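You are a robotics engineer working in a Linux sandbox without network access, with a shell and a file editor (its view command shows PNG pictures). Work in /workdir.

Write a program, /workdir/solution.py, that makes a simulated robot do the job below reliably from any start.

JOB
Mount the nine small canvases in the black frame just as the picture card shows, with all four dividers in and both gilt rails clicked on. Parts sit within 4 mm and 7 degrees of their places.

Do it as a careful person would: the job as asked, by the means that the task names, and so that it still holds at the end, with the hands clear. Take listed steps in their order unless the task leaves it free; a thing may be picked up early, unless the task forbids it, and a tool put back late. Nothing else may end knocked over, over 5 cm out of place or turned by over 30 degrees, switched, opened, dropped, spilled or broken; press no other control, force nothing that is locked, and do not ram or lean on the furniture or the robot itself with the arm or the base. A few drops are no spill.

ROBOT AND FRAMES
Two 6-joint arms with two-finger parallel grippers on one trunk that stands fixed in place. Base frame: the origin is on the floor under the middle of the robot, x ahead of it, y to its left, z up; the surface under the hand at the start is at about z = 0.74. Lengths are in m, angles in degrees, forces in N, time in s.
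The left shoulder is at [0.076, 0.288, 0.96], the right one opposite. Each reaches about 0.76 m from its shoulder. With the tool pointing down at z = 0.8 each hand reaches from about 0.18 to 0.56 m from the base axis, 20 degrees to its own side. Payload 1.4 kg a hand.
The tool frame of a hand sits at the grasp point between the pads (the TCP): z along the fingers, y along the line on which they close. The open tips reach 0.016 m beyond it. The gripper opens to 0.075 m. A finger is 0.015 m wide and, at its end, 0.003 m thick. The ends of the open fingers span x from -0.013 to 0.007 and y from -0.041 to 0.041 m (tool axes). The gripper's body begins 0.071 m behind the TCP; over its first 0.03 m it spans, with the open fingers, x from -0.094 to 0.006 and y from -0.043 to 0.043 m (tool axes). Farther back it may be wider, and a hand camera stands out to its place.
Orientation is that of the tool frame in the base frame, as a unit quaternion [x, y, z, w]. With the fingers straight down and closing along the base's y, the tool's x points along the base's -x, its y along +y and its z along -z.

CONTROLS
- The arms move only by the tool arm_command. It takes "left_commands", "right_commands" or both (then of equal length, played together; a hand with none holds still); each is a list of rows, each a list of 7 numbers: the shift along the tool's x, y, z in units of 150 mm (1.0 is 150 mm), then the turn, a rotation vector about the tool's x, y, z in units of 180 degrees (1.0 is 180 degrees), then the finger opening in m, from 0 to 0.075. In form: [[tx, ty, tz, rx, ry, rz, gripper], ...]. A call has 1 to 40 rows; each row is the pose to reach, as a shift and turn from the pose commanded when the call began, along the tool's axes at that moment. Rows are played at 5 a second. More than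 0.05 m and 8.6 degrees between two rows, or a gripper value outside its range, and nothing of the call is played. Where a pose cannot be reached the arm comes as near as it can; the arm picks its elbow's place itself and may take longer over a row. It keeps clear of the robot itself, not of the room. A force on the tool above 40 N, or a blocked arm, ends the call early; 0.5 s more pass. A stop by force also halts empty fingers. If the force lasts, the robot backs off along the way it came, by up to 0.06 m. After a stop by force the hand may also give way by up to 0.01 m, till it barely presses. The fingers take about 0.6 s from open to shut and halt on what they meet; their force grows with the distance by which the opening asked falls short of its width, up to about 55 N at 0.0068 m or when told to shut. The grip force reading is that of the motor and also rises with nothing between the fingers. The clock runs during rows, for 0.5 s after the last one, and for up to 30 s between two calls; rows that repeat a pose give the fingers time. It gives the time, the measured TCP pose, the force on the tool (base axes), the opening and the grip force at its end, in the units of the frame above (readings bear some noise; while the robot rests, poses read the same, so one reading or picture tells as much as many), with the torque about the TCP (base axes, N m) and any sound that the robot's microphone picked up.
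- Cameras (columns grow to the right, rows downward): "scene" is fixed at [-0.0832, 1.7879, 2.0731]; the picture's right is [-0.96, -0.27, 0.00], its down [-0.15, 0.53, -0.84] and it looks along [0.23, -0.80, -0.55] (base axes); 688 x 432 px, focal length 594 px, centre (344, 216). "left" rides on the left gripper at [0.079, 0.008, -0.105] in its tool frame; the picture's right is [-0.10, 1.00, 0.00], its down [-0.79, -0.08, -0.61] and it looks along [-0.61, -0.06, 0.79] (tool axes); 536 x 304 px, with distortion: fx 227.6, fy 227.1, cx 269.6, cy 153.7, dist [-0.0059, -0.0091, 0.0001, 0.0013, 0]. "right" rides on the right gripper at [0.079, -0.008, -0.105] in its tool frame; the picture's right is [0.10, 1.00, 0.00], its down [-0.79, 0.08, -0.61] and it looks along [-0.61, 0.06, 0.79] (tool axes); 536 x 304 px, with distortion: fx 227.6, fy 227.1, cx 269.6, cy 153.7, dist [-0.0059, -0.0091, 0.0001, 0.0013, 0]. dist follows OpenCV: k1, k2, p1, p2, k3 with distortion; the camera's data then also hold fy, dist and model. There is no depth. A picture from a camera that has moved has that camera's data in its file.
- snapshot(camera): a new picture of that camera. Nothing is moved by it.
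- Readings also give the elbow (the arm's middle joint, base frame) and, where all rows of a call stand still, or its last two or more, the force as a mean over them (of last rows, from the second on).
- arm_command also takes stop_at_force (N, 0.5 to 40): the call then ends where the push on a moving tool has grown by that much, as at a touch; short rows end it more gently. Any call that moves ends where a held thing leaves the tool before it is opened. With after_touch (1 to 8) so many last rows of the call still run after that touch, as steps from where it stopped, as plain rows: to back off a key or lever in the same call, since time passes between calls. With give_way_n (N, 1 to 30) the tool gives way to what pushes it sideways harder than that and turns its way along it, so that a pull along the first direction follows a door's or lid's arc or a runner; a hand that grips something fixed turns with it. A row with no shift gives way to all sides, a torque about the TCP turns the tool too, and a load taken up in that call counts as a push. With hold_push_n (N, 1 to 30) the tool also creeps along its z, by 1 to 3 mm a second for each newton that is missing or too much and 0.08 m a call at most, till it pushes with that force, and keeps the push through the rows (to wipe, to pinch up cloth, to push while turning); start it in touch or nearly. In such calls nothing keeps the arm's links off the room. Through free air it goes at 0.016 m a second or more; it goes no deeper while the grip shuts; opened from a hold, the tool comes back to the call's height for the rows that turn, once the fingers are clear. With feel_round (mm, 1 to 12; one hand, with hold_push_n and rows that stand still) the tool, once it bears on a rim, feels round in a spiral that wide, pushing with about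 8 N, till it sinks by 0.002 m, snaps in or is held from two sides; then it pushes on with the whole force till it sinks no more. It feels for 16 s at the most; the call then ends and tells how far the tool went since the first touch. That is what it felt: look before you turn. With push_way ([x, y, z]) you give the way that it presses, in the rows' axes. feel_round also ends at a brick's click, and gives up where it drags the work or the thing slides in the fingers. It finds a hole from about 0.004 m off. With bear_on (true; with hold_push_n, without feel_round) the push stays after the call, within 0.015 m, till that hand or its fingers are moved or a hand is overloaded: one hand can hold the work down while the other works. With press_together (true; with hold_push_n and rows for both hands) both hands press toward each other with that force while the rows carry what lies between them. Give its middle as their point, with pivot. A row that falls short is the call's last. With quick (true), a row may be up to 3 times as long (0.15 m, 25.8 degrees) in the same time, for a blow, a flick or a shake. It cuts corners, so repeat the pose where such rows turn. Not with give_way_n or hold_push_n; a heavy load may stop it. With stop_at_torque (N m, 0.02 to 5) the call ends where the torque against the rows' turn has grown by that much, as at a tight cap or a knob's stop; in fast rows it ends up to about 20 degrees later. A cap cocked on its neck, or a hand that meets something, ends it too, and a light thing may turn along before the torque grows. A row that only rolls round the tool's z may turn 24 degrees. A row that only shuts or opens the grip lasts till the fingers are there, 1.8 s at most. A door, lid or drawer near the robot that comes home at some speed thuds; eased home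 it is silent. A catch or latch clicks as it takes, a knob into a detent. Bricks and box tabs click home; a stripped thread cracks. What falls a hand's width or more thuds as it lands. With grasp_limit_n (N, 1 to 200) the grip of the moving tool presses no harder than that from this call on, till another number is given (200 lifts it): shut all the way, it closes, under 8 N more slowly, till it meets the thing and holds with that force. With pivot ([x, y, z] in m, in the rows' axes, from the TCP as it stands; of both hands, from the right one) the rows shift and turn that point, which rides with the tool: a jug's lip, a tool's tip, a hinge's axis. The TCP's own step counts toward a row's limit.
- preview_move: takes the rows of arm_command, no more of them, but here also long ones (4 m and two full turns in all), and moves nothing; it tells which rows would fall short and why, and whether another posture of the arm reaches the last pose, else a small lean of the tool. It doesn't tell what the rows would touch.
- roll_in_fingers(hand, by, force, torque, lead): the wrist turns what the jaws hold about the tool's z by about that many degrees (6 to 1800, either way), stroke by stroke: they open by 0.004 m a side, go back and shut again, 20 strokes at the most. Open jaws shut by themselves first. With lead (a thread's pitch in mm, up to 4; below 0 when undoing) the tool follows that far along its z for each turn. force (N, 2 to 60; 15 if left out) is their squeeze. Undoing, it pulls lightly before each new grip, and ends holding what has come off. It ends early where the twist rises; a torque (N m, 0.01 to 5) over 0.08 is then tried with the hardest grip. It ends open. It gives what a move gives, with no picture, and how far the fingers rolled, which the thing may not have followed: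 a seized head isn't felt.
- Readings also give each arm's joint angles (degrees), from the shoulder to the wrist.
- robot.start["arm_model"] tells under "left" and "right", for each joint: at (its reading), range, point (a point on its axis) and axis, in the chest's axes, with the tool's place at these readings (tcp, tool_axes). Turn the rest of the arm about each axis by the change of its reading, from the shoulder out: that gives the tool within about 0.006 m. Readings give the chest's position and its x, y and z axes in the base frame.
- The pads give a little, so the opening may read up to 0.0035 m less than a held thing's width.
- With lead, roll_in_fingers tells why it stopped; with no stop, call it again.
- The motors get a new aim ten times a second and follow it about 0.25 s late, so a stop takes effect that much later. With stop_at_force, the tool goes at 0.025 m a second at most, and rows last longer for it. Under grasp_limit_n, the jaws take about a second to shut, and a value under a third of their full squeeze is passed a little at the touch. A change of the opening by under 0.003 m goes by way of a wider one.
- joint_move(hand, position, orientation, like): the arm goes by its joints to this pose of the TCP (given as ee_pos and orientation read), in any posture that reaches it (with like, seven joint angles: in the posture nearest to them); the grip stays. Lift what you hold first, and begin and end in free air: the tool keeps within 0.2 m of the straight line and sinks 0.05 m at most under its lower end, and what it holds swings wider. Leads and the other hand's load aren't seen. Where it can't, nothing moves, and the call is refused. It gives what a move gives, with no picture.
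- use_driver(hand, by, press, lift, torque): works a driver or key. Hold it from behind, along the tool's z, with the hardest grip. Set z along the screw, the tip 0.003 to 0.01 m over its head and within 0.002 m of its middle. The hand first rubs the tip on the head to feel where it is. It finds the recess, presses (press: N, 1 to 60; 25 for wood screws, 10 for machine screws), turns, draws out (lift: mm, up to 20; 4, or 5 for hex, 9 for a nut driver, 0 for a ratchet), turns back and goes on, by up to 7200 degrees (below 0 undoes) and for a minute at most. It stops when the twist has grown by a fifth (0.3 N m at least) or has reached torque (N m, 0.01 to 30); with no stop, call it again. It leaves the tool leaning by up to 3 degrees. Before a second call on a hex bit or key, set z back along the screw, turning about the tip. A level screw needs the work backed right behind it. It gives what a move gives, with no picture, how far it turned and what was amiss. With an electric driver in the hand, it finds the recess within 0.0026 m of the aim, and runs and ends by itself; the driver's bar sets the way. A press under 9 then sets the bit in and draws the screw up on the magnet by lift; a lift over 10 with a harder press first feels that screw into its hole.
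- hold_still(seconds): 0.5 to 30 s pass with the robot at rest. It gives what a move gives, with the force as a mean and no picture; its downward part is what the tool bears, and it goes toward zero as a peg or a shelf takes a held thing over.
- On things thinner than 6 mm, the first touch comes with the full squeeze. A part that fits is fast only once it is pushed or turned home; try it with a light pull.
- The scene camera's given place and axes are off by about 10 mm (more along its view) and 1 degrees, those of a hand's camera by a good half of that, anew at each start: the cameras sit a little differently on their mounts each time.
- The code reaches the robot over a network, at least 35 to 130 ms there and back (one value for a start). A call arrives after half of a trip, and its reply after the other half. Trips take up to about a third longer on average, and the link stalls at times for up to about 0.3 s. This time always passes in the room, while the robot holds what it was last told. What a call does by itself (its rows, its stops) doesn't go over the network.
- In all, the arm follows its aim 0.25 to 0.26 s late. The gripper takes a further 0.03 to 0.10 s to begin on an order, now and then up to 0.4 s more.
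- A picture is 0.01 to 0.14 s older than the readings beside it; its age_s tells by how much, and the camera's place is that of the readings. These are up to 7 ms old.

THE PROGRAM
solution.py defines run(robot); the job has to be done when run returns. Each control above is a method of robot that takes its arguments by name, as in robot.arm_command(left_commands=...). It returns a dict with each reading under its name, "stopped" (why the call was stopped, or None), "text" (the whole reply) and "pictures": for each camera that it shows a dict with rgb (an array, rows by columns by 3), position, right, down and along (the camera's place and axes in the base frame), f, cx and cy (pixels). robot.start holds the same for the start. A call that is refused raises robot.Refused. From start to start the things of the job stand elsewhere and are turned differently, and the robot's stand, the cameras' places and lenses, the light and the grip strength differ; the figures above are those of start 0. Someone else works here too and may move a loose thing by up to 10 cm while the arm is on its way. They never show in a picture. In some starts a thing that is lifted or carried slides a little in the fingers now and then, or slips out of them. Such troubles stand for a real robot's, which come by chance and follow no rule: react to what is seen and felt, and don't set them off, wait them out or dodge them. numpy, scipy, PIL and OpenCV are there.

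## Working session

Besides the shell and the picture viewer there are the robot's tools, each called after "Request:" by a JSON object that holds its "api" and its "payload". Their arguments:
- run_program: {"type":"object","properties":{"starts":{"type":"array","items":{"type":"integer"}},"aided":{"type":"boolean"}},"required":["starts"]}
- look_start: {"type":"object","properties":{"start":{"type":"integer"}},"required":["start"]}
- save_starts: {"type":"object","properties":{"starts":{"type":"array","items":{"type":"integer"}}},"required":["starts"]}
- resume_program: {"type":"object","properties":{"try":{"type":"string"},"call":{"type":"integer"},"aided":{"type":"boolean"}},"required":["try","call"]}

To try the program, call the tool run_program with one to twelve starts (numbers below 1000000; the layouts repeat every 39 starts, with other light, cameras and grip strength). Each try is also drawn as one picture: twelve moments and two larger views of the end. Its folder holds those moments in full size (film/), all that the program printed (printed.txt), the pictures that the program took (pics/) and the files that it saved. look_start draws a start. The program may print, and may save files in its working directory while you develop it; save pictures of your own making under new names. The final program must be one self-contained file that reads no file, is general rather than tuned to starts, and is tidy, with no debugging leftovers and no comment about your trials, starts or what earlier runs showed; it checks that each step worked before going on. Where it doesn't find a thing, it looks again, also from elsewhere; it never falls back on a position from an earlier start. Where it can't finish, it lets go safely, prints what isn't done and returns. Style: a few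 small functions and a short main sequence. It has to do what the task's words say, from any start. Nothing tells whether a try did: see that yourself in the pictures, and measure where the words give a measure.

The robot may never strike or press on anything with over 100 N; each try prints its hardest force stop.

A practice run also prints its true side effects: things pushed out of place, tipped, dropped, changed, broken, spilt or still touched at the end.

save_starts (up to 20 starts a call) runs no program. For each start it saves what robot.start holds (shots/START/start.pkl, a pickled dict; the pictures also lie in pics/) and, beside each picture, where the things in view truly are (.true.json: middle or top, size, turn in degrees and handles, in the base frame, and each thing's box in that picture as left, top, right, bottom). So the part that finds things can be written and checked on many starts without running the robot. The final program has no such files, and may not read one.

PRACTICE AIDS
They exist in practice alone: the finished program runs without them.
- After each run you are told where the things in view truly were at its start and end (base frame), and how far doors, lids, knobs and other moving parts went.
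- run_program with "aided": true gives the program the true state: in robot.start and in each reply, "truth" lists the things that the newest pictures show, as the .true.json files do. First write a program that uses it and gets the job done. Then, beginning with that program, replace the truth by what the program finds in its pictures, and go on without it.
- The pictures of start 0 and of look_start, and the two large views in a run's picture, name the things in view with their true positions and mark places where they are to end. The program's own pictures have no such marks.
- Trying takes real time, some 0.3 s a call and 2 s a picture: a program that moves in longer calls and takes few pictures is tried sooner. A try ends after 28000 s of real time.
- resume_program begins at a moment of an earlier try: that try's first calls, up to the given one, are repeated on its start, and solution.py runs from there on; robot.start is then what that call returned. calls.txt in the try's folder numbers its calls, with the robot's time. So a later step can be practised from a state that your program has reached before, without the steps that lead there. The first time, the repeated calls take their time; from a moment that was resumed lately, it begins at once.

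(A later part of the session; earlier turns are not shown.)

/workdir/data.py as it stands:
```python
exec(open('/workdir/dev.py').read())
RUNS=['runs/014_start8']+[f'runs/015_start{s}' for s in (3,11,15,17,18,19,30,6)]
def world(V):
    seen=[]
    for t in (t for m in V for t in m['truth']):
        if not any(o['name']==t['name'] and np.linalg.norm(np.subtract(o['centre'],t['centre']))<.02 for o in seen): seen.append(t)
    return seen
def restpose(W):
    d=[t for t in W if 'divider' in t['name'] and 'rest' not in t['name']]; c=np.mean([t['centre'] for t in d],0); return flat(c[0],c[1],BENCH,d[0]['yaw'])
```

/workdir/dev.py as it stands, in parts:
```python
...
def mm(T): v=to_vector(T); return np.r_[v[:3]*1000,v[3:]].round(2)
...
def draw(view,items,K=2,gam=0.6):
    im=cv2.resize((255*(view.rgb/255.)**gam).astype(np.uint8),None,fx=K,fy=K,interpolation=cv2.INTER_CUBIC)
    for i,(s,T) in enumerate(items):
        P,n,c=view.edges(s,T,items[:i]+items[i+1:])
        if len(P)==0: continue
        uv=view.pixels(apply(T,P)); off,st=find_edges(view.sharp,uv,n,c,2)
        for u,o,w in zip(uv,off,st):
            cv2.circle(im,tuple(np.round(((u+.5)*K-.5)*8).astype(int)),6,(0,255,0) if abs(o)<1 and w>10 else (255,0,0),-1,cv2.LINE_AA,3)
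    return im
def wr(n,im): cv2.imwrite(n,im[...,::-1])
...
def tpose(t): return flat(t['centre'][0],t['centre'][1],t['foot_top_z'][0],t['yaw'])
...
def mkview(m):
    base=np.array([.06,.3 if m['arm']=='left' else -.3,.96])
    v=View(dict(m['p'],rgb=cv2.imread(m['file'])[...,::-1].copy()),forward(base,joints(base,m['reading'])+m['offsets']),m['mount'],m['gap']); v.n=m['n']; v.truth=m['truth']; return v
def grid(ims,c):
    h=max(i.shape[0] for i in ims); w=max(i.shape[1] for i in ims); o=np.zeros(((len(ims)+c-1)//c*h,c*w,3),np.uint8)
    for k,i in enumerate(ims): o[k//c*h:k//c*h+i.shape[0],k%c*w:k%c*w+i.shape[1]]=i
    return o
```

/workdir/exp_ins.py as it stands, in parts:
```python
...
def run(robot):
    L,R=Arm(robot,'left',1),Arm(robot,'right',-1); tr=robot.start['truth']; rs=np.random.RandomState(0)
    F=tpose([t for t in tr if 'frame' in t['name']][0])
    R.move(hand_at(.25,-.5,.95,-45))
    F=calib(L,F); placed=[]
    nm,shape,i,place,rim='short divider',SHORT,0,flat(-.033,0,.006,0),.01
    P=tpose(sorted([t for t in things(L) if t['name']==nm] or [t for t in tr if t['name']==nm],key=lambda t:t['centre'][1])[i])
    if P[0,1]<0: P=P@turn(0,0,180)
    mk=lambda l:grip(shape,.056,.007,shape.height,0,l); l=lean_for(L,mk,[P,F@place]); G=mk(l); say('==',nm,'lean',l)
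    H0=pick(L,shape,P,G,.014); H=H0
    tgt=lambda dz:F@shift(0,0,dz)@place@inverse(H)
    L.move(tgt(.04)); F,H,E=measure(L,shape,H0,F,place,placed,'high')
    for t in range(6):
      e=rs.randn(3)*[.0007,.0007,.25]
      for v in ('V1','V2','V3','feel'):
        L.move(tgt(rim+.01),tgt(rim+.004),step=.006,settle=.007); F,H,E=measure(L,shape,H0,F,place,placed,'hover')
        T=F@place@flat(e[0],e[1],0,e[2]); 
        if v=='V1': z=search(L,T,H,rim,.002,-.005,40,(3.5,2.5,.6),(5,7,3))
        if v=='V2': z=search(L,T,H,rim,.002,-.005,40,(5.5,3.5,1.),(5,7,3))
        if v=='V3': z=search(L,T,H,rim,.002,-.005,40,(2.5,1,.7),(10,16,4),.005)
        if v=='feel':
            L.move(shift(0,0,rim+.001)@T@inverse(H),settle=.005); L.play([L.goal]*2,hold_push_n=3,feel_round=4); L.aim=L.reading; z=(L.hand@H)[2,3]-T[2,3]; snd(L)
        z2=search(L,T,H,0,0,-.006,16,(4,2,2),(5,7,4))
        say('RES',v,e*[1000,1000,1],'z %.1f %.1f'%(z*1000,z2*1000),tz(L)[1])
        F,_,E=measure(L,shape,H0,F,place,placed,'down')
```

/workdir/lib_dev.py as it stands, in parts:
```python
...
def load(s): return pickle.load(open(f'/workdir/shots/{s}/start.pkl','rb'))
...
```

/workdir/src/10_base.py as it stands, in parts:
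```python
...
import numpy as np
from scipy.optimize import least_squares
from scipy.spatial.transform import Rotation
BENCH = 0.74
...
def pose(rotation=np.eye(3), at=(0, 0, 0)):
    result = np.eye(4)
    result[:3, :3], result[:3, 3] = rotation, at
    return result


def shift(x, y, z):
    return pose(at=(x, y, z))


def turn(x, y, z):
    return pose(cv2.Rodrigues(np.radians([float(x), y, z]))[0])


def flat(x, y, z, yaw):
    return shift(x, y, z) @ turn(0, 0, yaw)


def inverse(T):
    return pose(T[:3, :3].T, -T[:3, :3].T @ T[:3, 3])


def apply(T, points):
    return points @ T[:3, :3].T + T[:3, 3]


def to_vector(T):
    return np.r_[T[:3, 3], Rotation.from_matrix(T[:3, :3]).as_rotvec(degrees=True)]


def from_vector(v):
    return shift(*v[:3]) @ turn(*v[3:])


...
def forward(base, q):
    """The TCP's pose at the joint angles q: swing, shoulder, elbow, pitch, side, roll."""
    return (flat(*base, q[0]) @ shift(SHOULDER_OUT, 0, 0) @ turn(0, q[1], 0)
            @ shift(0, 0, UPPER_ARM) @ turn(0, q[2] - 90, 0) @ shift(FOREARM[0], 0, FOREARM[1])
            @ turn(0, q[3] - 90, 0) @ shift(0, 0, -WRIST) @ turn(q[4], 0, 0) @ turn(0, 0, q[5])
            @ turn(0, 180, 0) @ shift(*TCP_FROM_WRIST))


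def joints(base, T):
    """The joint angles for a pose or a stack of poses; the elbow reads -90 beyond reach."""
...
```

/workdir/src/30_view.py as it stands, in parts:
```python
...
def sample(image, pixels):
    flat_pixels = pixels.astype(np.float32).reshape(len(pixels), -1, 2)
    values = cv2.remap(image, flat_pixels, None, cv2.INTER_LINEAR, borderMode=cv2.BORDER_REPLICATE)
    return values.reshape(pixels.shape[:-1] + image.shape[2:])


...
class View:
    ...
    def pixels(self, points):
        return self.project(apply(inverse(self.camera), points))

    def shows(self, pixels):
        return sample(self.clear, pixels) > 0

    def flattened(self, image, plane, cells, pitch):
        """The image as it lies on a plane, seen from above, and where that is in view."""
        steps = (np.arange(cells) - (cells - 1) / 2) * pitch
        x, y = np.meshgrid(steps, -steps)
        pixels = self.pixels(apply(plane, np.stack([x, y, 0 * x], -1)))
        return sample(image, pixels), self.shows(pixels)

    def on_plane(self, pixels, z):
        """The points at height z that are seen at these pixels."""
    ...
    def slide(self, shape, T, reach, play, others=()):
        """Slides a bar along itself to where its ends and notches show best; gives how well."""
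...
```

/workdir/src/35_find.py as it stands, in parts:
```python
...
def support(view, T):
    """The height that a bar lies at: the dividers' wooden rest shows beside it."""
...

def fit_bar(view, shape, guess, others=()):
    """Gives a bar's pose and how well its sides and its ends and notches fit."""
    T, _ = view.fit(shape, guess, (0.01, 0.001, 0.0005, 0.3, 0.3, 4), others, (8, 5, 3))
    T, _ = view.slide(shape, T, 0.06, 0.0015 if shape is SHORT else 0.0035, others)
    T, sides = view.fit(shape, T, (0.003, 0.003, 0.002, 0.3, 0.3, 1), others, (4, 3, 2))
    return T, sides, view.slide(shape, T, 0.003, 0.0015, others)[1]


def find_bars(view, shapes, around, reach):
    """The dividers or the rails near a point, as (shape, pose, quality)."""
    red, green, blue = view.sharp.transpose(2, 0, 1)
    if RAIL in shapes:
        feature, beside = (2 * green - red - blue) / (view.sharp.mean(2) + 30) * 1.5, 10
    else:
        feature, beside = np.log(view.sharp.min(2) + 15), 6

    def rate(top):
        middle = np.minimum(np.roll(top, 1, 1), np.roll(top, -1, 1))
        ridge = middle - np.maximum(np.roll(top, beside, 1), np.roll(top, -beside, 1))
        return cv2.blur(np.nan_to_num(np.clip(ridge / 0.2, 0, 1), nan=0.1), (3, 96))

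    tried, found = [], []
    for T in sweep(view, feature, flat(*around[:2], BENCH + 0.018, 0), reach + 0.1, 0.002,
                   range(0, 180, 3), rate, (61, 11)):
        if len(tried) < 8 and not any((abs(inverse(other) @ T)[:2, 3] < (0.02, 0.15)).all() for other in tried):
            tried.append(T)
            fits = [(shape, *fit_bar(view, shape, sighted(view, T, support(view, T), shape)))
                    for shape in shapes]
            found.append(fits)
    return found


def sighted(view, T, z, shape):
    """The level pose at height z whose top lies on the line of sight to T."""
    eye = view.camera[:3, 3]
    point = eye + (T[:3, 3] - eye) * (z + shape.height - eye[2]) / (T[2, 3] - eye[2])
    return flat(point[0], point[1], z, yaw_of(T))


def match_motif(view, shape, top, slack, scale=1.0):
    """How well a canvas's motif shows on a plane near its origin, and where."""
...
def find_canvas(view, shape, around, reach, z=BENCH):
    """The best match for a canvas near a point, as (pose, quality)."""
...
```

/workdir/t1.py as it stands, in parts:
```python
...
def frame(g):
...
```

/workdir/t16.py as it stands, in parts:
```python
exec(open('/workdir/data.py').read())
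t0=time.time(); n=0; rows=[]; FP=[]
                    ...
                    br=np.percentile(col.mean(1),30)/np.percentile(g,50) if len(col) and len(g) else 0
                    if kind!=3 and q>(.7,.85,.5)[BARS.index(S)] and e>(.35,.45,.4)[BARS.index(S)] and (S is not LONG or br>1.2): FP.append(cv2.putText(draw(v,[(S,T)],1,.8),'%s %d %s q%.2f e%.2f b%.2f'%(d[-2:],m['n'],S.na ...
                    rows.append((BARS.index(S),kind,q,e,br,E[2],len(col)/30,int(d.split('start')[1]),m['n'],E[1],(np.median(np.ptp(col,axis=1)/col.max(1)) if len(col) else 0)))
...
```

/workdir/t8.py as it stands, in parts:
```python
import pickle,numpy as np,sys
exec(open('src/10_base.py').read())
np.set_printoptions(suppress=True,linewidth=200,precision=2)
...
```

View /workdir/v/a.png

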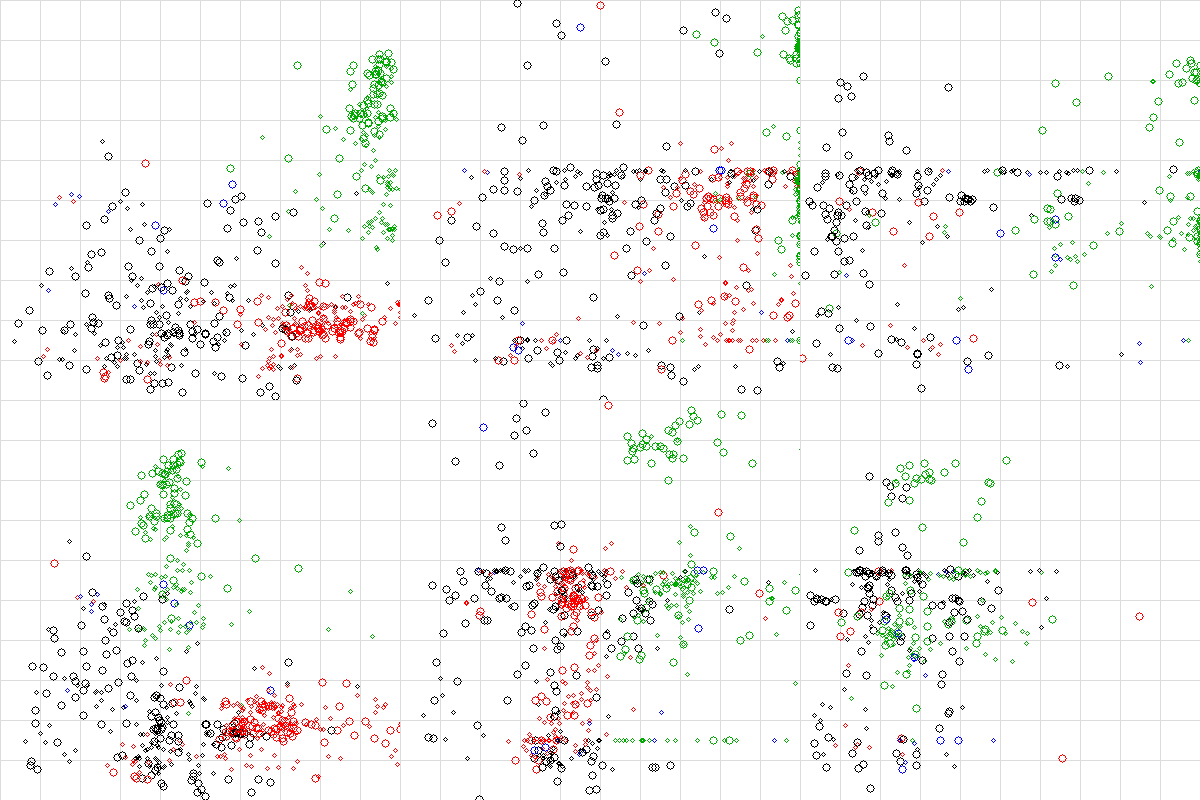

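View /workdir/v/b.png

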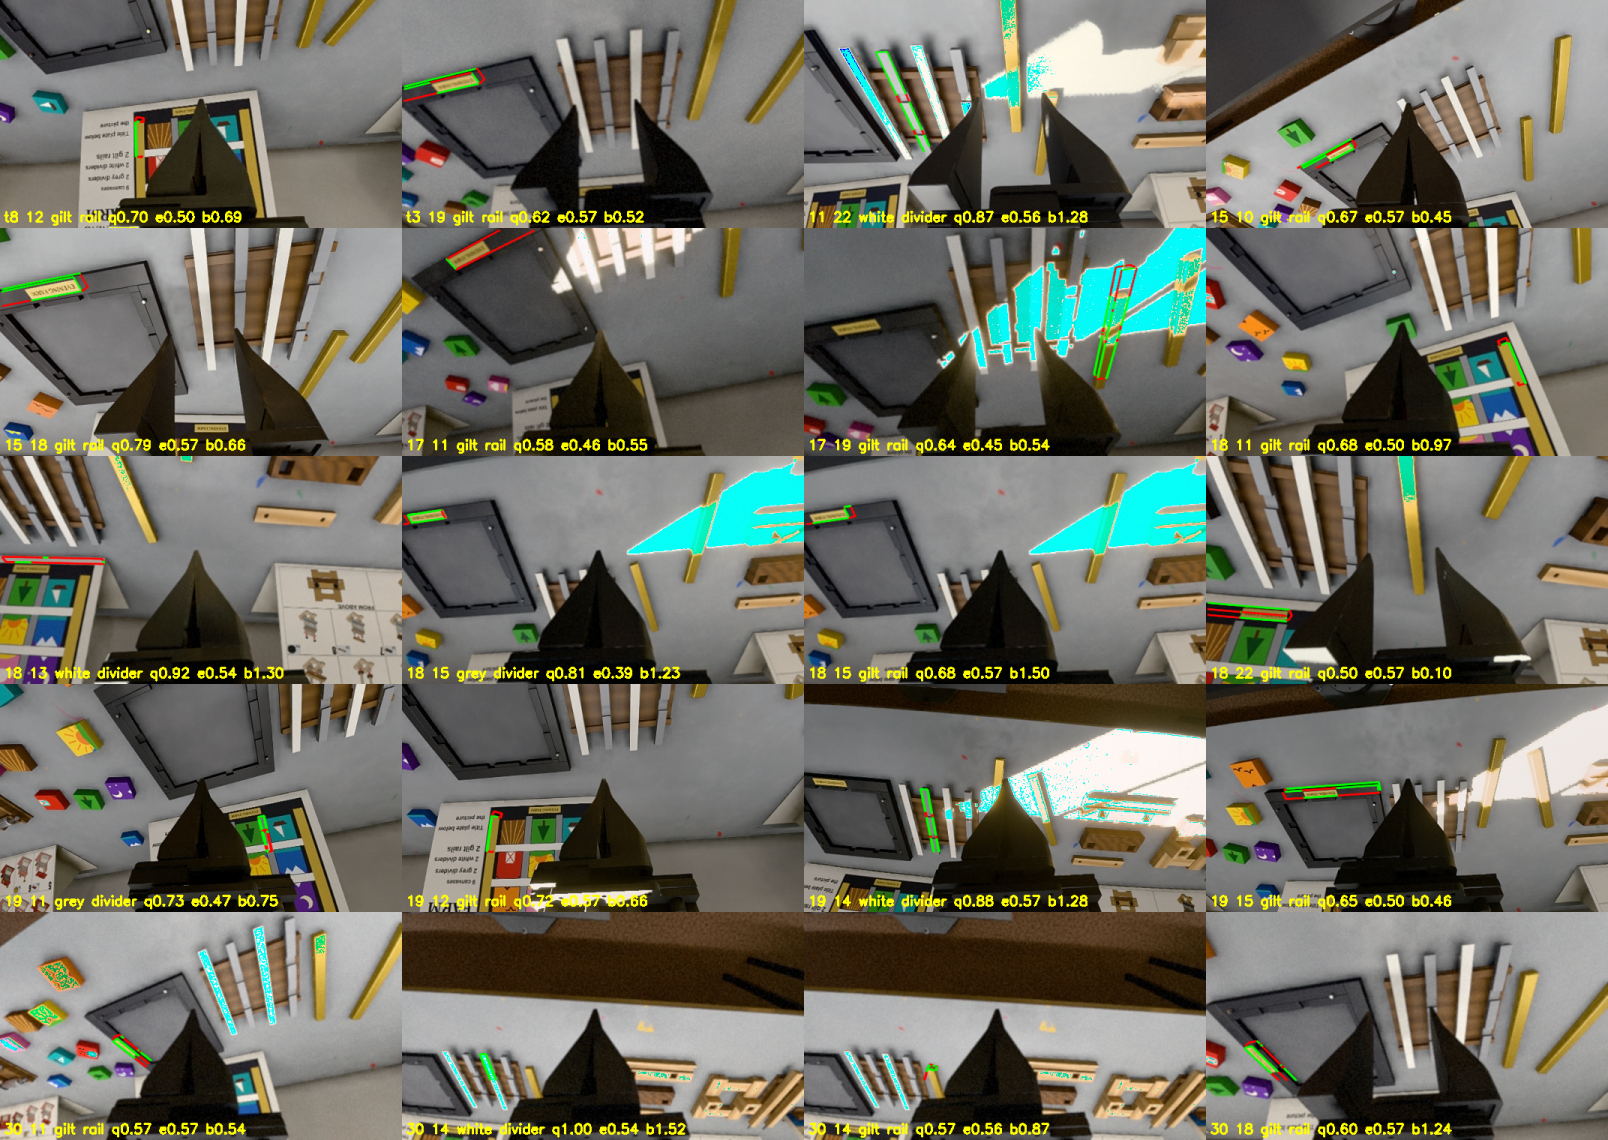

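```bash
cd /workdir; python3 - <<'E'
s=open('src/35_find.py').read()
a=s.index("def fit_bar("); b=s.index("def find_bars(")
s=s[:a]+'''def fit_bar(view, shape, guess, others=()):
    """A bar's pose, and a quality from its sides, its ends and notches, and its colour."""
    T, _ = view.fit(shape, guess, (0.01, 0.001, 0.0005, 0.3, 0.3, 4), others, (8, 5, 3))
    T, _ = view.slide(shape, T, 0.06, 0.0015 if shape is SHORT else 0.0035, others)
    T, sides = view.fit(shape, T, (0.003, 0.003, 0.002, 0.3, 0.3, 1), others, (4, 3, 2))
    ends = view.slide(shape, T, 0.003, 0.0015, others)[1]
    line = view.pixels(apply(T, np.linspace((0, -0.094, shape.height), (0, 0.094, shape.height), 30)))
    colours, shown = sample(view.sharp, line), view.shows(line)
    golden = colours @ [0.5, 0.5, -1] > 0.17 * colours.max(1)
    right = shown & (golden == (shape is RAIL))
    if shape is LONG:
        around, in_view = view.flattened(view.soft.min(2), T, 24, 0.01)
        right &= colours.min(1) > min(1.2 * np.percentile(around[in_view | ~in_view.any()], 60),
                                      0.9 * around.max())
    if right.sum() < max(15, 0.85 * shown.sum()) or ends < 0.33:
        return T, 0.0
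    return T, sides * (0.5 + 0.5 * right.mean()) * min(0.6 + 0.6 * ends, 1)


'''+s[b:]
s=s.replace('''            fits = [(shape, *fit_bar(view, shape, sighted(view, T, support(view, T), shape)))
                    for shape in shapes]
            found.append(fits)
''','''            for shape in shapes:
                fitted, quality = fit_bar(view, shape, sighted(view, T, support(view, T), shape))
                if quality > 0.4:
                    found.append((shape, fitted, quality))
                    break
''')
s+='''

CARD_SCALE = 1.065
CELLS = [(0.066 * column, -0.066 * row) for row in (-1, 0, 1) for column in (-1, 0, 1)]


def on_card(card):
    """The plane of the card's drawing, from the pose of the point under its middle."""
    return card @ shift(0, 0, 0.138) @ turn(60, 0, 0)


def find_card(views):
    """Where the card's drawing stands: coloured tiles, white dividers, gold rails, black frame."""
    marks = [[(x + d, y + d) for x, y in CELLS for d in (-0.017, 0.017)],
             [(x, y) for x in (-0.08, 0, 0.08) for y in (-0.033, 0.033)] + [(-0.13, 0), (0, -0.133)],
             [(x, y) for x in (-0.107, 0.107) for y in (-0.085, 0, 0.085)] + [(0, -0.111)],
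             [(x, y) for x in (-0.1, -0.06, 0.06, 0.1) for y in (-0.111, 0.111)]]
    marks = [apply(on_card(pose()), CARD_SCALE * np.c_[m, np.zeros(len(m))]) for m in marks]
    maps = []
    for view in views:
        top, level = view.soft.max(2), np.median(view.soft.max(2)[view.clear > 0])
        vivid = np.ptp(view.soft, axis=2) > 0.35 * top + 5
        kinds = (vivid, ~vivid & (top > level), vivid & (view.soft @ [-1, 2, -1] > 0.2 * top), top < 0.55 * level)
        maps.append([cv2.blur(np.float32(kind) - 0.5, (5, 5)) * view.clear for kind in kinds])

    def best(xs, ys, yaws):
        spots = np.array([(x, y, BENCH) for x in xs for y in ys])
        scores = [sum(sample(image, view.pixels(spots[:, None] + apply(turn(0, 0, yaw), points))).sum(1)
                      for view, images in zip(views, maps) for image, points in zip(images, marks))
                  for yaw in yaws]
        k, spot = np.unravel_index(np.argmax(scores), np.shape(scores))
        return *spots[spot, :2], yaws[k]

    x, y, yaw = best(np.arange(0.55, 1.0, 0.018), np.arange(-0.35, 0.45, 0.015), np.arange(-120, -59, 10))
    steps = np.arange(-4, 5)
    x, y, yaw = best(x + 0.005 * steps, y + 0.004 * steps, yaw + 2.5 * steps)
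    return flat(x, y, BENCH, yaw)


def read_card(views, card):
    """The canvases in the order of the cells, or None where the card is not read surely."""
    scores = np.array([[max(match_motif(view, shape, on_card(card) @ shift(CARD_SCALE * x, CARD_SCALE * y, 0),
                                        10, 1.1)[0] for view in views)
                        for shape in CANVASES] for x, y in CELLS])
    cells, shapes = linear_sum_assignment(scores, maximize=True)
    return [CANVASES[k] for k in shapes], scores


def find_bench_edge(views):
    """How far ahead the grey bench begins."""
    grey, seen = 0, 0
    for view in views:
        top, shown = view.flattened(view.soft, flat(0.3, 0, BENCH, -90), 120, 0.005)
        level = np.median(view.soft.max(2)[view.clear > 0])
        grey = grey + (shown & (np.ptp(top, axis=2) < 0.25 * top.max(2)) & (top.max(2) > 0.5 * min(level, 150))).sum(1)
        seen = seen + shown.sum(1)
    return 0.6 - 0.005 * (np.argmax(np.cumsum(grey - 0.3 * seen)) + 1)
'''
open('src/35_find.py','w').write(s)
s=open('src/10_base.py').read()
s=s.replace("import least_squares","import least_squares, linear_sum_assignment")
open('src/10_base.py','w').write(s)
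s=open('dev.py').read()
s=s.replace("(view.rgb/255.)**gam","np.clip(view.rgb/255.,0,1)**gam")
open('dev.py','w').write(s)
E
cat > t17.py <<'E'
exec(open('/workdir/data.py').read())
rows=[]; FP=[]
for d in RUNS:
    V=views(d,True); W=world(V); t0=time.time()
    cv=[mkview(m) for m in V if m['tag']=='card' and m['arm']=='left']; C=find_card(cv); t1=time.time(); o,sc=read_card(cv,C); t2=time.time()
    print(d[-7:],mm(C)[[0,1,5]],list(o)==list(CANVASES),np.diag(sc),'off %.2f'%(sc-9*np.eye(9)).max(),'edge',[round(find_bench_edge([mkview(m) for m in V if m['tag']=='survey' and m['arm']==a]),3) for a in('left','right')],'%.1f %.1f'%(t1-t0,t2-t1)); t0=time.time(); n=0
    best={}
    for m in V:
        if m['arm']!='right' or m['tag'] not in('survey',): continue
        v=mkview(m); c=v.on_plane([268,90],BENCH)[0]; n+=1
        for S in CANVASES:
            t=[t for t in W if t['name']==S.name][0]; T,q=find_canvas(v,S,c,.35)
            if T is None: continue
            E=mm(inverse(tpose(t))@T); ok=np.hypot(E[0],E[1])<25 and abs(E[5])<10
            best.setdefault(S.name,[0,0]); best[S.name][int(ok)]=max(best[S.name][int(ok)],q)
            if not ok and q>.45: FP.append(cv2.putText(draw(v,[(S,T)],1,.8),'%s %d %s q%.2f'%(d[-2:],m['n'],S.name,q),(5,295),0,.6,(255,255,0),2))
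    print('   ',*['%s %.2f/%.2f'%(k[:4],b[1],b[0]) for k,b in best.items()],'%.2fs'%((time.time()-t0)/n))
print(len(FP))
if FP: wr('v/b.png',cv2.resize(grid(FP[:12],4),None,fx=.75,fy=.75,interpolation=cv2.INTER_AREA))
E
python3 t17.py
```

```text
_start8 [686.  224.  -87.5] True [ 0.96  0.96 -0.78  0.94  0.88  0.37  0.94  0.93  0.82] off 0.58 edge [np.float64(0.185), np.float64(0.19)] 0.1 0.3
    moon 0.93/0.00 clou 0.98/0.00 bird 0.93/0.00 moun 0.96/0.00 sun  0.92/0.42 barn 0.97/0.27 tree 0.96/0.00 fiel 0.89/0.00 lake 0.92/0.00 1.44s
_start3 [807.    3.  -92.5] True [-0.34 -1.55 -2.04  0.93  0.86  0.06  0.93  0.91  0.72] off 0.64 edge [np.float64(0.3), np.float64(0.3)] 0.1 0.3
    bird 0.83/0.20 sun  0.94/0.25 barn 0.95/0.00 tree 0.87/0.00 moon 0.98/0.00 clou 0.98/0.00 moun 0.94/0.00 lake 0.94/0.00 fiel 0.30/0.00 1.34s
start11 [707.  -12.  -82.5] False [-0.21 -2.06 -2.    0.96 -0.75  0.45  0.94  0.61  0.56] off 0.66 edge [np.float64(0.185), np.float64(0.185)] 0.1 0.3
    moon 0.98/0.00 clou 0.98/0.00 bird 0.90/0.00 barn 0.95/0.00 lake 0.92/0.00 tree 0.96/0.00 fiel 0.89/0.29 moun 0.96/0.00 sun  0.93/0.53 1.40s
start15 [733.  32. -95.] True [-0.86 -1.11 -2.03  0.95  0.89  0.95  0.94  0.94  0.79] off 0.55 edge [np.float64(0.19), np.float64(0.17)] 0.1 0.3
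    bird 0.87/0.00 sun  0.85/0.42 barn 0.94/0.00 tree 0.82/0.94 fiel 0.89/0.00 moun 0.95/0.00 lake 0.97/0.00 moon 0.95/0.00 clou 0.96/0.00 1.18s
start17 [748. -42. -95.] True [-0.93 -1.11 -2.04  0.92  0.87 -0.19  0.91  0.88  0.5 ] off 0.61 edge [np.float64(0.195), np.float64(0.18)] 0.1 0.3
    clou 0.97/0.00 moun 0.95/0.00 sun  0.90/0.52 tree 0.97/0.00 moon 0.91/0.00 barn 0.94/0.31 lake 0.92/0.16 fiel 0.91/0.18 bird 0.92/0.00 1.25s
start18 [679.  92. -90.] True [-0.35 -0.7  -0.92  0.95  0.88  0.93  0.96  0.94  0.7 ] off 0.61 edge [np.float64(0.155), np.float64(0.135)] 0.1 0.3
    moon 0.96/0.00 bird 0.91/0.20 moun 0.95/0.00 sun  0.92/0.44 barn 0.95/0.00 lake 0.94/0.40 tree 0.91/0.00 clou 0.97/0.00 fiel 0.83/0.00 1.26s
start19 [725.  111.  -92.5] False [ 0.59  0.32 -2.    0.94  0.88 -0.49  0.92  0.93  0.79] off 0.56 edge [np.float64(0.19), np.float64(0.195)] 0.1 0.3
    moon 0.98/0.00 sun  0.94/0.48 barn 0.97/0.00 lake 0.96/0.00 tree 0.96/0.00 fiel 0.87/0.00 moun 0.94/0.00 bird 0.92/0.18 clou 0.98/0.00 1.35s
start30 [820.   -1.  -92.5] False [-1.2  -2.05 -2.87  0.93  0.87 -1.3   0.94  0.92 -0.28] off 0.17 edge [np.float64(0.295), np.float64(0.29)] 0.1 0.3
    bird 0.89/0.00 sun  0.92/0.44 barn 0.96/0.00 lake 0.98/0.00 tree 0.93/0.00 fiel 0.91/0.00 moon 0.96/0.00 clou 0.98/0.17 moun 0.97/0.00 1.36s
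_start6 [753.  25. -90.] True [-0.31 -0.45 -0.65  0.96  0.89  0.83  0.95  0.94  0.88] off 0.58 edge [np.float64(0.205), np.float64(0.195)] 0.1 0.3
    moon 0.95/0.00 moun 0.96/0.00 sun  0.95/0.57 barn 0.95/0.29 tree 0.91/0.48 fiel 0.91/0.00 lake 0.92/0.00 bird 0.96/0.00 clou 0.97/0.00 1.34s
8
```

```bash
cd /workdir; cat > t18.py <<'E'
exec(open('/workdir/data.py').read())
allrows=[]
for d in RUNS:
    V=views(d,True); W=world(V); F=tpose([t for t in W if 'frame' in t['name']][0])
    for m in V:
        v=mkview(m); base=np.array([.06,.3 if m['arm']=='left' else -.3,.96])
        if v.shows(v.pixels(apply(F,FRAME.points))).mean()<.45: continue
        G,q=v.fit(FRAME,F,[.03,.03,.02,5,5,5],searches=(20,14,10,6,4,3,2))
        if q<.7: continue
        true=F@inverse(G)@v.hand; qr=joints(base,m['reading']); allrows.append((d,m['arm'],m['tag'],m['reading'],true,qr,F))
        if d.endswith('15'): print(m['arm'][0],m['tag'][:3],'%.2f'%q,qr.round(0),(joints(base,true)-qr).round(1),mm(inverse(F)@G).round(1))
pickle.dump(allrows,open('true.pkl','wb'))
E
python3 t18.py
```

```text
l fir 0.95 [-42.  22.  83.  75.  -0.  27.] [ 0.   0.7 -0.7  1.1  0.9 -1.4] [-2.4  0.4 -2.6  0.1  0.1  0.3]
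l mou 0.95 [-42.  22.  83.  75.  -0.  27.] [-0.   0.7 -0.7  1.1  0.9 -1.4] [-2.3  0.3 -2.7  0.1  0.1  0.3]
l cal 0.97 [-47.  43.  64.  73.   0.   0.] [ 0.2  0.5 -0.1  0.3  1.  -1.4] [-1.5 -2.7 -1.  -0.2  0.2  0.1]
l cal 0.97 [-48.  57.  47.  74.  -1. -59.] [ 0.1  0.7 -0.3  0.7  1.  -1.4] [-1.  -1.4 -0.2 -0.   0.1  0.2]
l cal 0.99 [-40.  42.  72.  46. -13. -30.] [-0.1  1.  -0.8  1.3  1.  -1.5] [-1.5  0.7  0.2  0.  -0.2  0.5]
l cal 0.96 [-47.   6. 114.  32.  -1.   0.] [ 0.2  0.5 -0.2  1.   0.7 -1.7] [-0.2  0.6 -0.4  0.2 -0.2  0.4]
l cal 0.97 [-47.  32.  63.  74.  -1.   1.] [ 0.2  0.2  0.6  0.2  0.9 -1.5] [-0.4 -1.  -0.4 -0.1  0.1  0.2]
l cal 0.99 [-47.  51.  66.  40.  -1.   1.] [ 0.1  0.8 -0.4  0.9  1.  -1.6] [-0.1 -1.2  0.3 -0.  -0.2  0.3]
l cal 0.97 [-46.  57.  48.  74.  -1.  60.] [ 0.   1.1 -0.8  0.9  1.  -1.6] [-1.7 -0.3  0.8  0.1 -0.   0.4]
l cal 0.96 [-47.  63.  45.  72.  -1.   1.] [ 0.3  1.2 -1.2  1.2  1.1 -1.5] [ 0.1 -3.1  0.2 -0.1 -0.1  0.1]
l sur 0.99 [-29.  38.  61.  74.   0.  15.] [-0.1  0.7 -0.5  0.7  0.7 -1.3] [-3.4  0.4 -2.6 -0.   0.3  0.3]
l sur 0.95 [ -7.   2. 113.  72.  -2.   9.] [ 0.2 -0.8 -0.6  1.6  1.2 -1.1] [  1.5  -4.6 -10.4  -0.9  -0.   -0.1]
l car 1.00 [-42.  34.  75.  44.  14.  30.] [ 0.2  0.5 -0.1  0.7  0.6 -1.8] [ 0.1  0.6 -0.6  0.2 -0.   0.5]
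l car 1.00 [-54.  59.  35.  62.  19.  41.] [-0.   1.1 -0.8  1.   1.1 -1.5] [ 0.2 -0.2  1.3  0.  -0.4  0.4]
l clo 0.98 [-36.  40.  76.  63.  -1.  39.] [ 0.1  0.7 -0.3  0.5  0.9 -1.4] [-2.2 -1.4 -1.2 -0.1  0.3  0.2]
l clo 1.00 [-31.  34.  86.  59.  -1.  34.] [-0.   0.8 -0.6  0.8  1.  -1.4] [-2.3 -1.2 -1.7 -0.1  0.1  0.2]
l clo 1.00 [-26.  29.  94.  56.  -1.  29.] [-0.   0.8 -0.7  0.9  0.9 -1.5] [-2.7 -0.9 -2.1 -0.   0.2  0.4]
l clo 1.00 [-20.  25. 100.  54.  -1.  23.] [-0.   0.8 -1.   1.1  0.8 -1.5] [-3.4 -1.5 -4.3 -0.1  0.3  0.4]
r fir 0.95 [ 41.  21.  84.  75.   0. -27.] [-2.9  3.1 -3.3  5.1  1.4  2.2] [ -9.8 -22.7  -0.2  -0.3   0.1   0.9]
r mou 0.96 [ 41.  21.  84.  75.   0. -27.] [-2.9  3.1 -3.3  5.1  1.4  2.2] [ -9.8 -22.7  -0.2  -0.3   0.1   0.9]
r cal 0.98 [ 23. -31. 141.  37.  -3.  -1.] [-3.8  4.8 -1.3  1.6  3.6  3.1] [ -7.3 -20.9  -0.    0.   -0.2   0.4]
r cal 0.93 [ 22.   0. 102.  62.  -2.   0.] [-2.6  3.3 -2.4  3.9  2.2  1.9] [ -8.9 -21.4  -0.5  -0.3  -0.2   0.8]
r sur 0.97 [ 44.  18.  94.  70.   1. -24.] [-3.   3.6 -3.7  5.5  1.1  2.2] [ -9.6 -23.5  -0.4  -0.2   0.5   0.9]
r sur 1.00 [ 29.  39.  59.  70.  -3. -14.] [-1.8  4.5 -6.5  7.1  1.7  1.4] [ -8.8 -19.1  -0.   -0.1   0.2   0.6]
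r sur 0.94 [ 4. 39. 60. 70. -3. -4.] [-0.9  5.5 -8.5  8.   1.8  0.2] [ -6.8 -19.9  -0.7  -0.1   0.    0.8]
r sur 0.97 [-33.   5. 109.  68.  -5.  23.] [ 1.1  4.4 -3.6  4.3  2.6 -1.5] [ -7.6 -26.   -1.5  -0.4  -0.4   0.7]
r car 1.00 [  8.   4. 115.  26.  -1.   1.] [-1.7  4.9 -4.5  5.1  2.8  1.1] [ -7.1 -22.2  -0.5   0.3  -0.4   0.4]
r car 1.00 [ 33.  16. 100.  30. -13. -20.] [-2.4  2.8 -2.5  4.3  2.5  1.8] [ -8.8 -20.6   0.2  -0.3   0.    0.7]
```

```bash
cd /workdir; tail -9 runs/015_start15/log.txt; cat > t9.py <<'E'
exec(open('/workdir/data.py').read())
for d in RUNS:
    V=views(d)
    print(d[-7:],*[(m['arm'][0],mm(V[i+1]['mount']@inverse(m['mount']))[:3].round(1),[x for x in V if x['arm']==m['arm']][-1]['offsets'].round(1)) for i,m in enumerate(V) if m['tag']=='mount'])
V=views('runs/015_start15'); wr('v/a.png',grid([cv2.imread(m['file'])[...,::-1] for m in V if m['arm']=='right' and m['tag'] in('mount','calib')],3))
E
python3 t9.py
```

```text
calib 0.9372620690751204 [-1.07 34.36  5.67  5.11 -0.13 -0.26] [-0.    0.21  0.66  3.94  1.52  0.32] 0.04056439955001308
calib 0.9977159713374198 [ 0.5   2.92 -0.14  0.7  -0.   -0.55] [-0.    0.19  0.74  4.11  1.9   1.03] 0.35808810822006026
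calib 0.9848513035948602 [-1.38  1.39  0.95  0.02 -0.    0.79] [ 0.   -0.07  1.19  3.97  1.94  0.27] 0.34531688406839867
calib 0.9787194318538892 [ 0.81  1.09 -0.39 -0.06  0.1  -0.22] [0.   0.05 1.03 4.12 1.99 0.24] 0.48211484683861133
calib 0.9327349017009726 [-0.77  0.13 -0.68 -0.47  0.15  0.02] [-0.    0.    1.06  4.09  2.05  0.22] 0.586162593718822
calib 0.9573589322665829 [-0.38 -1.99  0.58 -0.02  0.45 -0.02] [-0.    0.08  0.93  4.19  1.99  0.31] 0.67801269398004
calib 0.9798088821653806 [-1.19 -1.43  0.35 -0.29  0.2   0.03] [-0.    0.06  0.96  4.13  1.87  0.38] 0.6744192846070255
calib 0.9917311294827613 [ 0.85  0.77 -0.   -0.03  0.41  0.03] [0.   0.05 0.96 4.16 1.84 0.21] 0.6860421189967721
real 117.29456686973572 sim 149.4
_start8 ('l', array([-0.4,  1.1,  3.1]), array([ 0. ,  0.2,  0.4,  1.9,  0.8, -4.5])) ('r', array([ 4.5,  6.4, -5.6]), array([ 0. ,  0.3,  0.3,  0.3,  1. , -2.4]))
_start3 ('l', array([ 6.6, -0.2, -3.3]), array([-0. ,  0.5, -0.9, -0.5,  2.5,  3. ])) ('r', array([-7.8, -0.1,  8.3]), array([ 0. ,  0.1, -0.4, -1.6, -0.4,  1.3]))
start11 ('l', array([-1.4, -3.1, -0.9]), array([ 0. ,  0.1,  0.8,  0.6, -0.8,  0.9])) ('r', array([-4.9,  0.8,  2.5]), array([ 0. ,  0.5, -0.1,  2.3, -2.9,  1.8]))
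start15 ('l', array([ 1. , -0.6,  6.7]), array([ 0. ,  0.3,  0.4,  0.4,  1. , -1.1])) ('r', array([-3., -4.,  2.]), array([0. , 0. , 1. , 4.2, 1.8, 0.2]))
start17 ('l', array([2.8, 2.5, 3.4]), array([ 0. ,  0.3,  0.1, -1.1, -0.2,  1.7])) ('r', array([-1.8, -2.3,  5. ]), array([ 0. , -0.1,  0.9,  2.4, -0.9, -0.6]))
start18 ('l', array([-6.4,  3.4,  5. ]), array([ 0. ,  0.4,  0.1, -2. ,  0.1,  0.6])) ('r', array([-1.3, -3.4,  3.3]), array([ 0. , -0.2,  1. ,  1.5,  0.7, -1.2]))
start19 ('l', array([  4.4,   0.1, -10.9]), array([ 0. ,  0.1,  0.3,  0.5, -0.3,  0.7])) ('r', array([-0.9,  4.2,  4.5]), array([ 0. ,  0.3,  0.1, -1.8,  0.2,  0.2]))
start30 ('l', array([ 1.8,  6.9, -3.8]), array([ 0. ,  0.6, -1.2,  1.7,  4.1, -4.9])) ('r', array([ 2.2, -5.8, -7.1]), array([ 0. ,  0.2,  0.2,  1. , -1. ,  4.2]))
_start6 ('l', array([1.6, 0.4, 2.4]), array([ 0. ,  0.4, -0.7, -2.5,  0. , -1.2])) ('r', array([-4.7,  6.8,  7.1]), array([-0. ,  0.2, -0.1, -1.3,  0.3,  0.8]))
```

View /workdir/v/a.png

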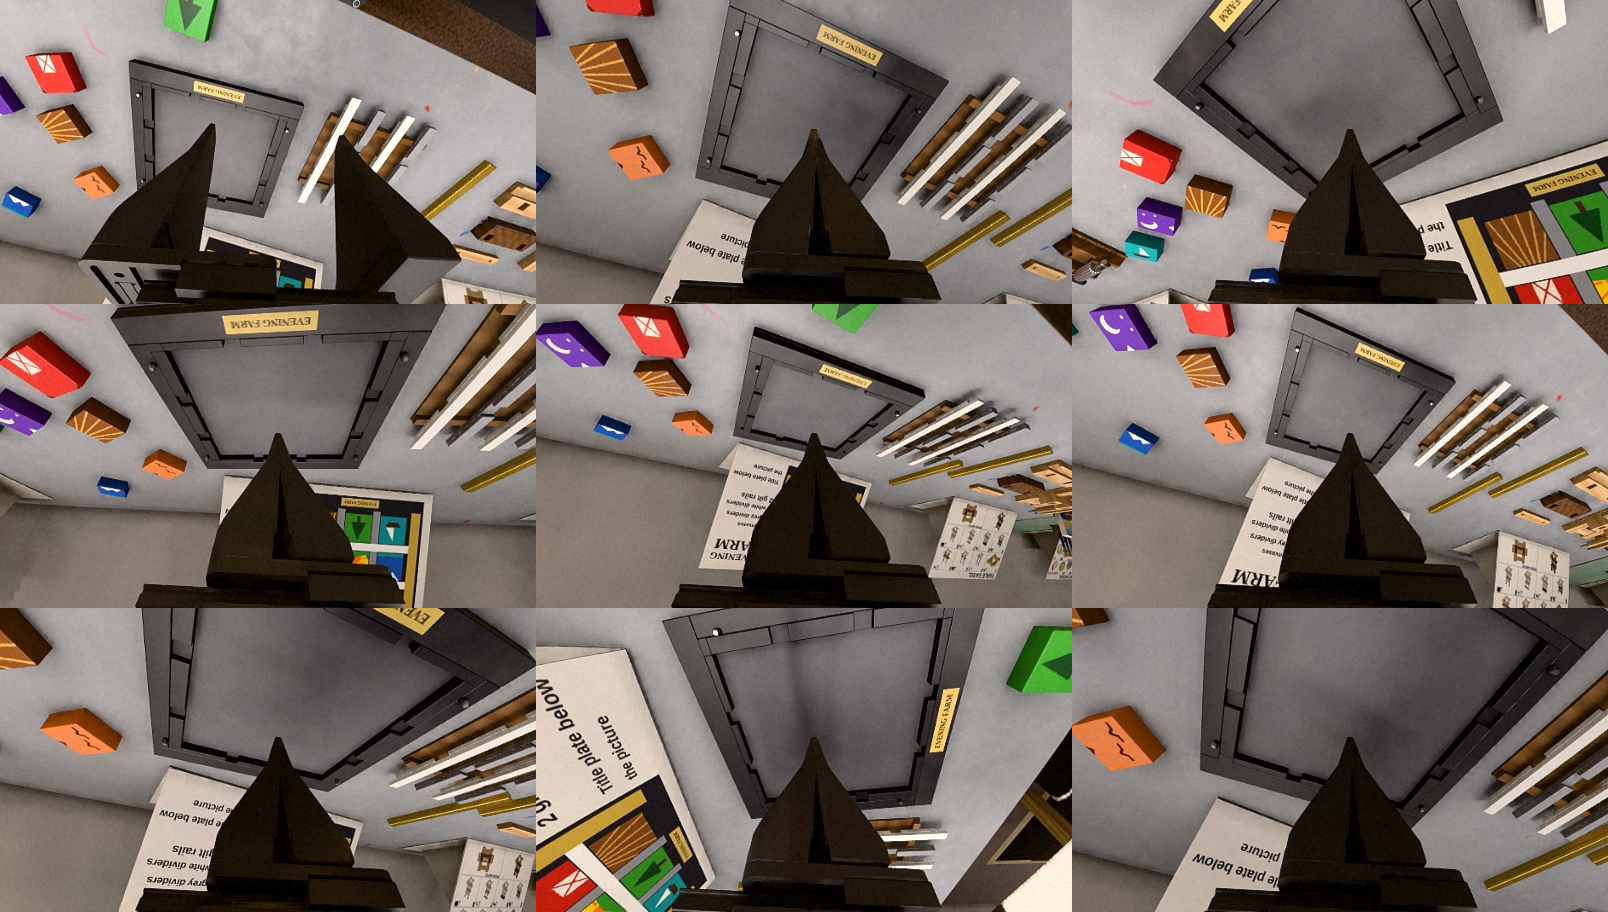

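```bash
cd /workdir; cat > t19.py <<'E'
exec(open('/workdir/data.py').read())
A=pickle.load(open('true.pkl','rb'))
def lever(base,q):
    # gravity lever arms for shoulder, elbow, pitch, side
    T=forward(base,q); com=apply(T,np.array([-.02,0,-.12])); J=[]
    for k in range(1,5):
        e=np.zeros(6); e[k]=.01; J.append(-(apply(forward(base,q+e),np.array([-.02,0,-.12]))[2]-com[2])/np.radians(.01))
    return np.array(J)
for d in RUNS:
  for a in('left','right'):
    R=[r for r in A if r[0]==d and r[1]==a]; base=np.array([.06,.3 if a=='left' else -.3,.96]); out=[]; L=[lever(base,r[5]) for r in R]
    for model in range(4):
        sp=np.array([1.5,1.5,2,3,2,4, .03,.03,1e-6 if model in(0,2) else .03, .3]+[.0005]*3+[.4]*3+[1e-6 if model<2 else 5]*4)
        def err(s):
            x=s*sp; o=[]
            for r,l in zip(R,L):
                F=r[6]; true=F@turn(0,0,x[9])@inverse(F)@r[4]
                P=shift(*x[6:9])@forward(base,r[5]+x[:6]+np.r_[0,x[16:]*l,0])@shift(0,0,TIP)@from_vector(x[10:16])@shift(0,0,-TIP)
                C=inverse(F)@true@inverse(P)@F; o.append(to_vector(C))
            return np.r_[np.ravel(o/np.repeat([.001,.25],3)),s]
        res=least_squares(err,np.zeros(20),loss='soft_l1'); x=res.x*sp; out.append('%.2f'%np.sqrt(np.mean(res.fun[:-20]**2)))
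        if model==1: o1=(x[:6].round(1),(x[6:9]*1000).round(1))
    print(d[-2:],a[0],len(R),*out,*o1,x[16:].round(1),(x[6:9]*1000).round(1))
E
python3 t19.py
```

```text
t8 l 17 0.99 0.97 0.86 0.83 [ 0.   0.1  0.4  2.3  0.7 -4.6] [10.9 -5.4 -1.3] [ 1.8 -0.2  6.   6.2] [11.1 -5.7 -3.1]
t8 r 18 1.44 1.45 1.28 1.28 [-0.3  0.2  0.8 -0.   0.9 -2.3] [ 3.7 -3.5  0.8] [ 0.7 -0.3  8.7 -0.3] [ 2.6 -3.4 -1.8]
t3 l 18 2.35 2.33 2.20 2.18 [-0.7  0.6 -0.7 -0.8  2.4  3.1] [-4.8  1.6  2.6] [ 3.2 -0.2  4.4 -1.4] [-3.1  0.1  1.8]
t3 r 17 1.28 1.24 1.16 1.13 [ 0.4  0.4  0.1 -1.9 -0.6  0.9] [-6.5 -0.1  4.4] [1.3 2.7 1.9 1.3] [-6.3 -0.3  3.6]
11 l 17 1.60 1.60 1.52 1.52 [ 0.6  0.3  0.6  1.1 -1.4  1.1] [8.3 1.8 1.1] [1.8 5.2 0.2 4.8] [8.3 0.9 0.6]
11 r 15 1.22 1.22 1.06 1.05 [ 0.8  0.4 -0.1  2.6 -3.   1.2] [11.4  1.7 -1.2] [ 0.8 -0.2  7.   1.2] [10.6  2.5 -2.5]
15 l 18 1.14 1.14 0.97 0.97 [-0.   1.  -0.8  0.9  0.9 -1.4] [1.2 1.1 0.5] [ 1.6  1.9  3.5 -3.8] [3.5 0.7 0.2]
15 r 10 0.81 0.75 0.74 0.58 [-0.4  0.1  0.1  5.5  1.8 -0.1] [21.7 -2.8 -4.3] [ 0.7 -4.4  8.2  3.4] [22.4 -2.7 -8.5]
17 l 11 1.14 1.12 1.04 1.03 [ 0.6  0.2  0.7 -1.5 -0.1  1.5] [-6.5  1.1  2.3] [ 0.9  0.1  6.3 -0.6] [-6.   2.4 -0.9]
17 r 16 1.03 0.99 0.95 0.92 [-0.1 -0.1  0.3  3.5 -0.6 -0.7] [15.8  1.2 -3.3] [ 0.9 -0.1  5.2  3. ] [15.8  1.5 -3.7]
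18 l 13 1.54 1.54 1.21 1.19 [ 0.4  0.1  0.8 -2.7  0.   0.8] [-7.8  1.4  0.9] [ 2.8  1.2 10.4 -1.3] [-5.7  2.4 -3.8]
18 r 13 1.43 1.44 1.25 1.25 [-0.6 -0.3  1.3  1.1  0.9 -1.4] [ 9.4 -3.7  0.3] [1.9 2.5 6.6 1.7] [ 8.7 -2.9  0.6]
19 l 20 0.86 0.86 0.77 0.76 [ 0.3  0.1  0.1  1.1 -0.5  0.8] [ 5.2  0.4 -0.6] [ 1.5 -0.1  4.7  6.4] [ 5.5 -0.2 -2.2]
19 r 15 1.45 1.45 1.16 1.17 [ 0.3  0.4  0.  -1.7  0.3 -0.3] [-2.7 -6.   1. ] [ 2.   2.7  3.7 -2.6] [-2.2 -5.6 -1.8]
30 l 13 1.07 1.03 0.88 0.85 [-0.5  0.6 -0.2  0.8  4.1 -5. ] [ -0.3 -11.7   5.1] [ 2.5  3.2  0.9 -2.1] [  0.3 -12.3   6.1]
30 r 17 0.98 0.97 0.92 0.92 [ 0.8  0.4  0.   1.5 -0.8  4.2] [ 7.9 -1.8  1.1] [ 0.8  0.1  2.9 -0. ] [ 8.  -1.3 -0.3]
t6 l 18 1.14 1.11 0.93 0.89 [ 0.2  0.8 -0.7 -2.6 -0.  -0.9] [-15.    0.6   2.6] [ 1.6  4.9 -0.9 -1.1] [-14.8  -0.5   4.1]
t6 r 18 1.82 1.80 1.71 1.66 [ 0.2  0.6 -0.1 -1.5  0.6 -0.2] [-4.2 -5.   3. ] [0.9 3.2 1.5 0.3] [-4.4 -3.9  3.6]
```

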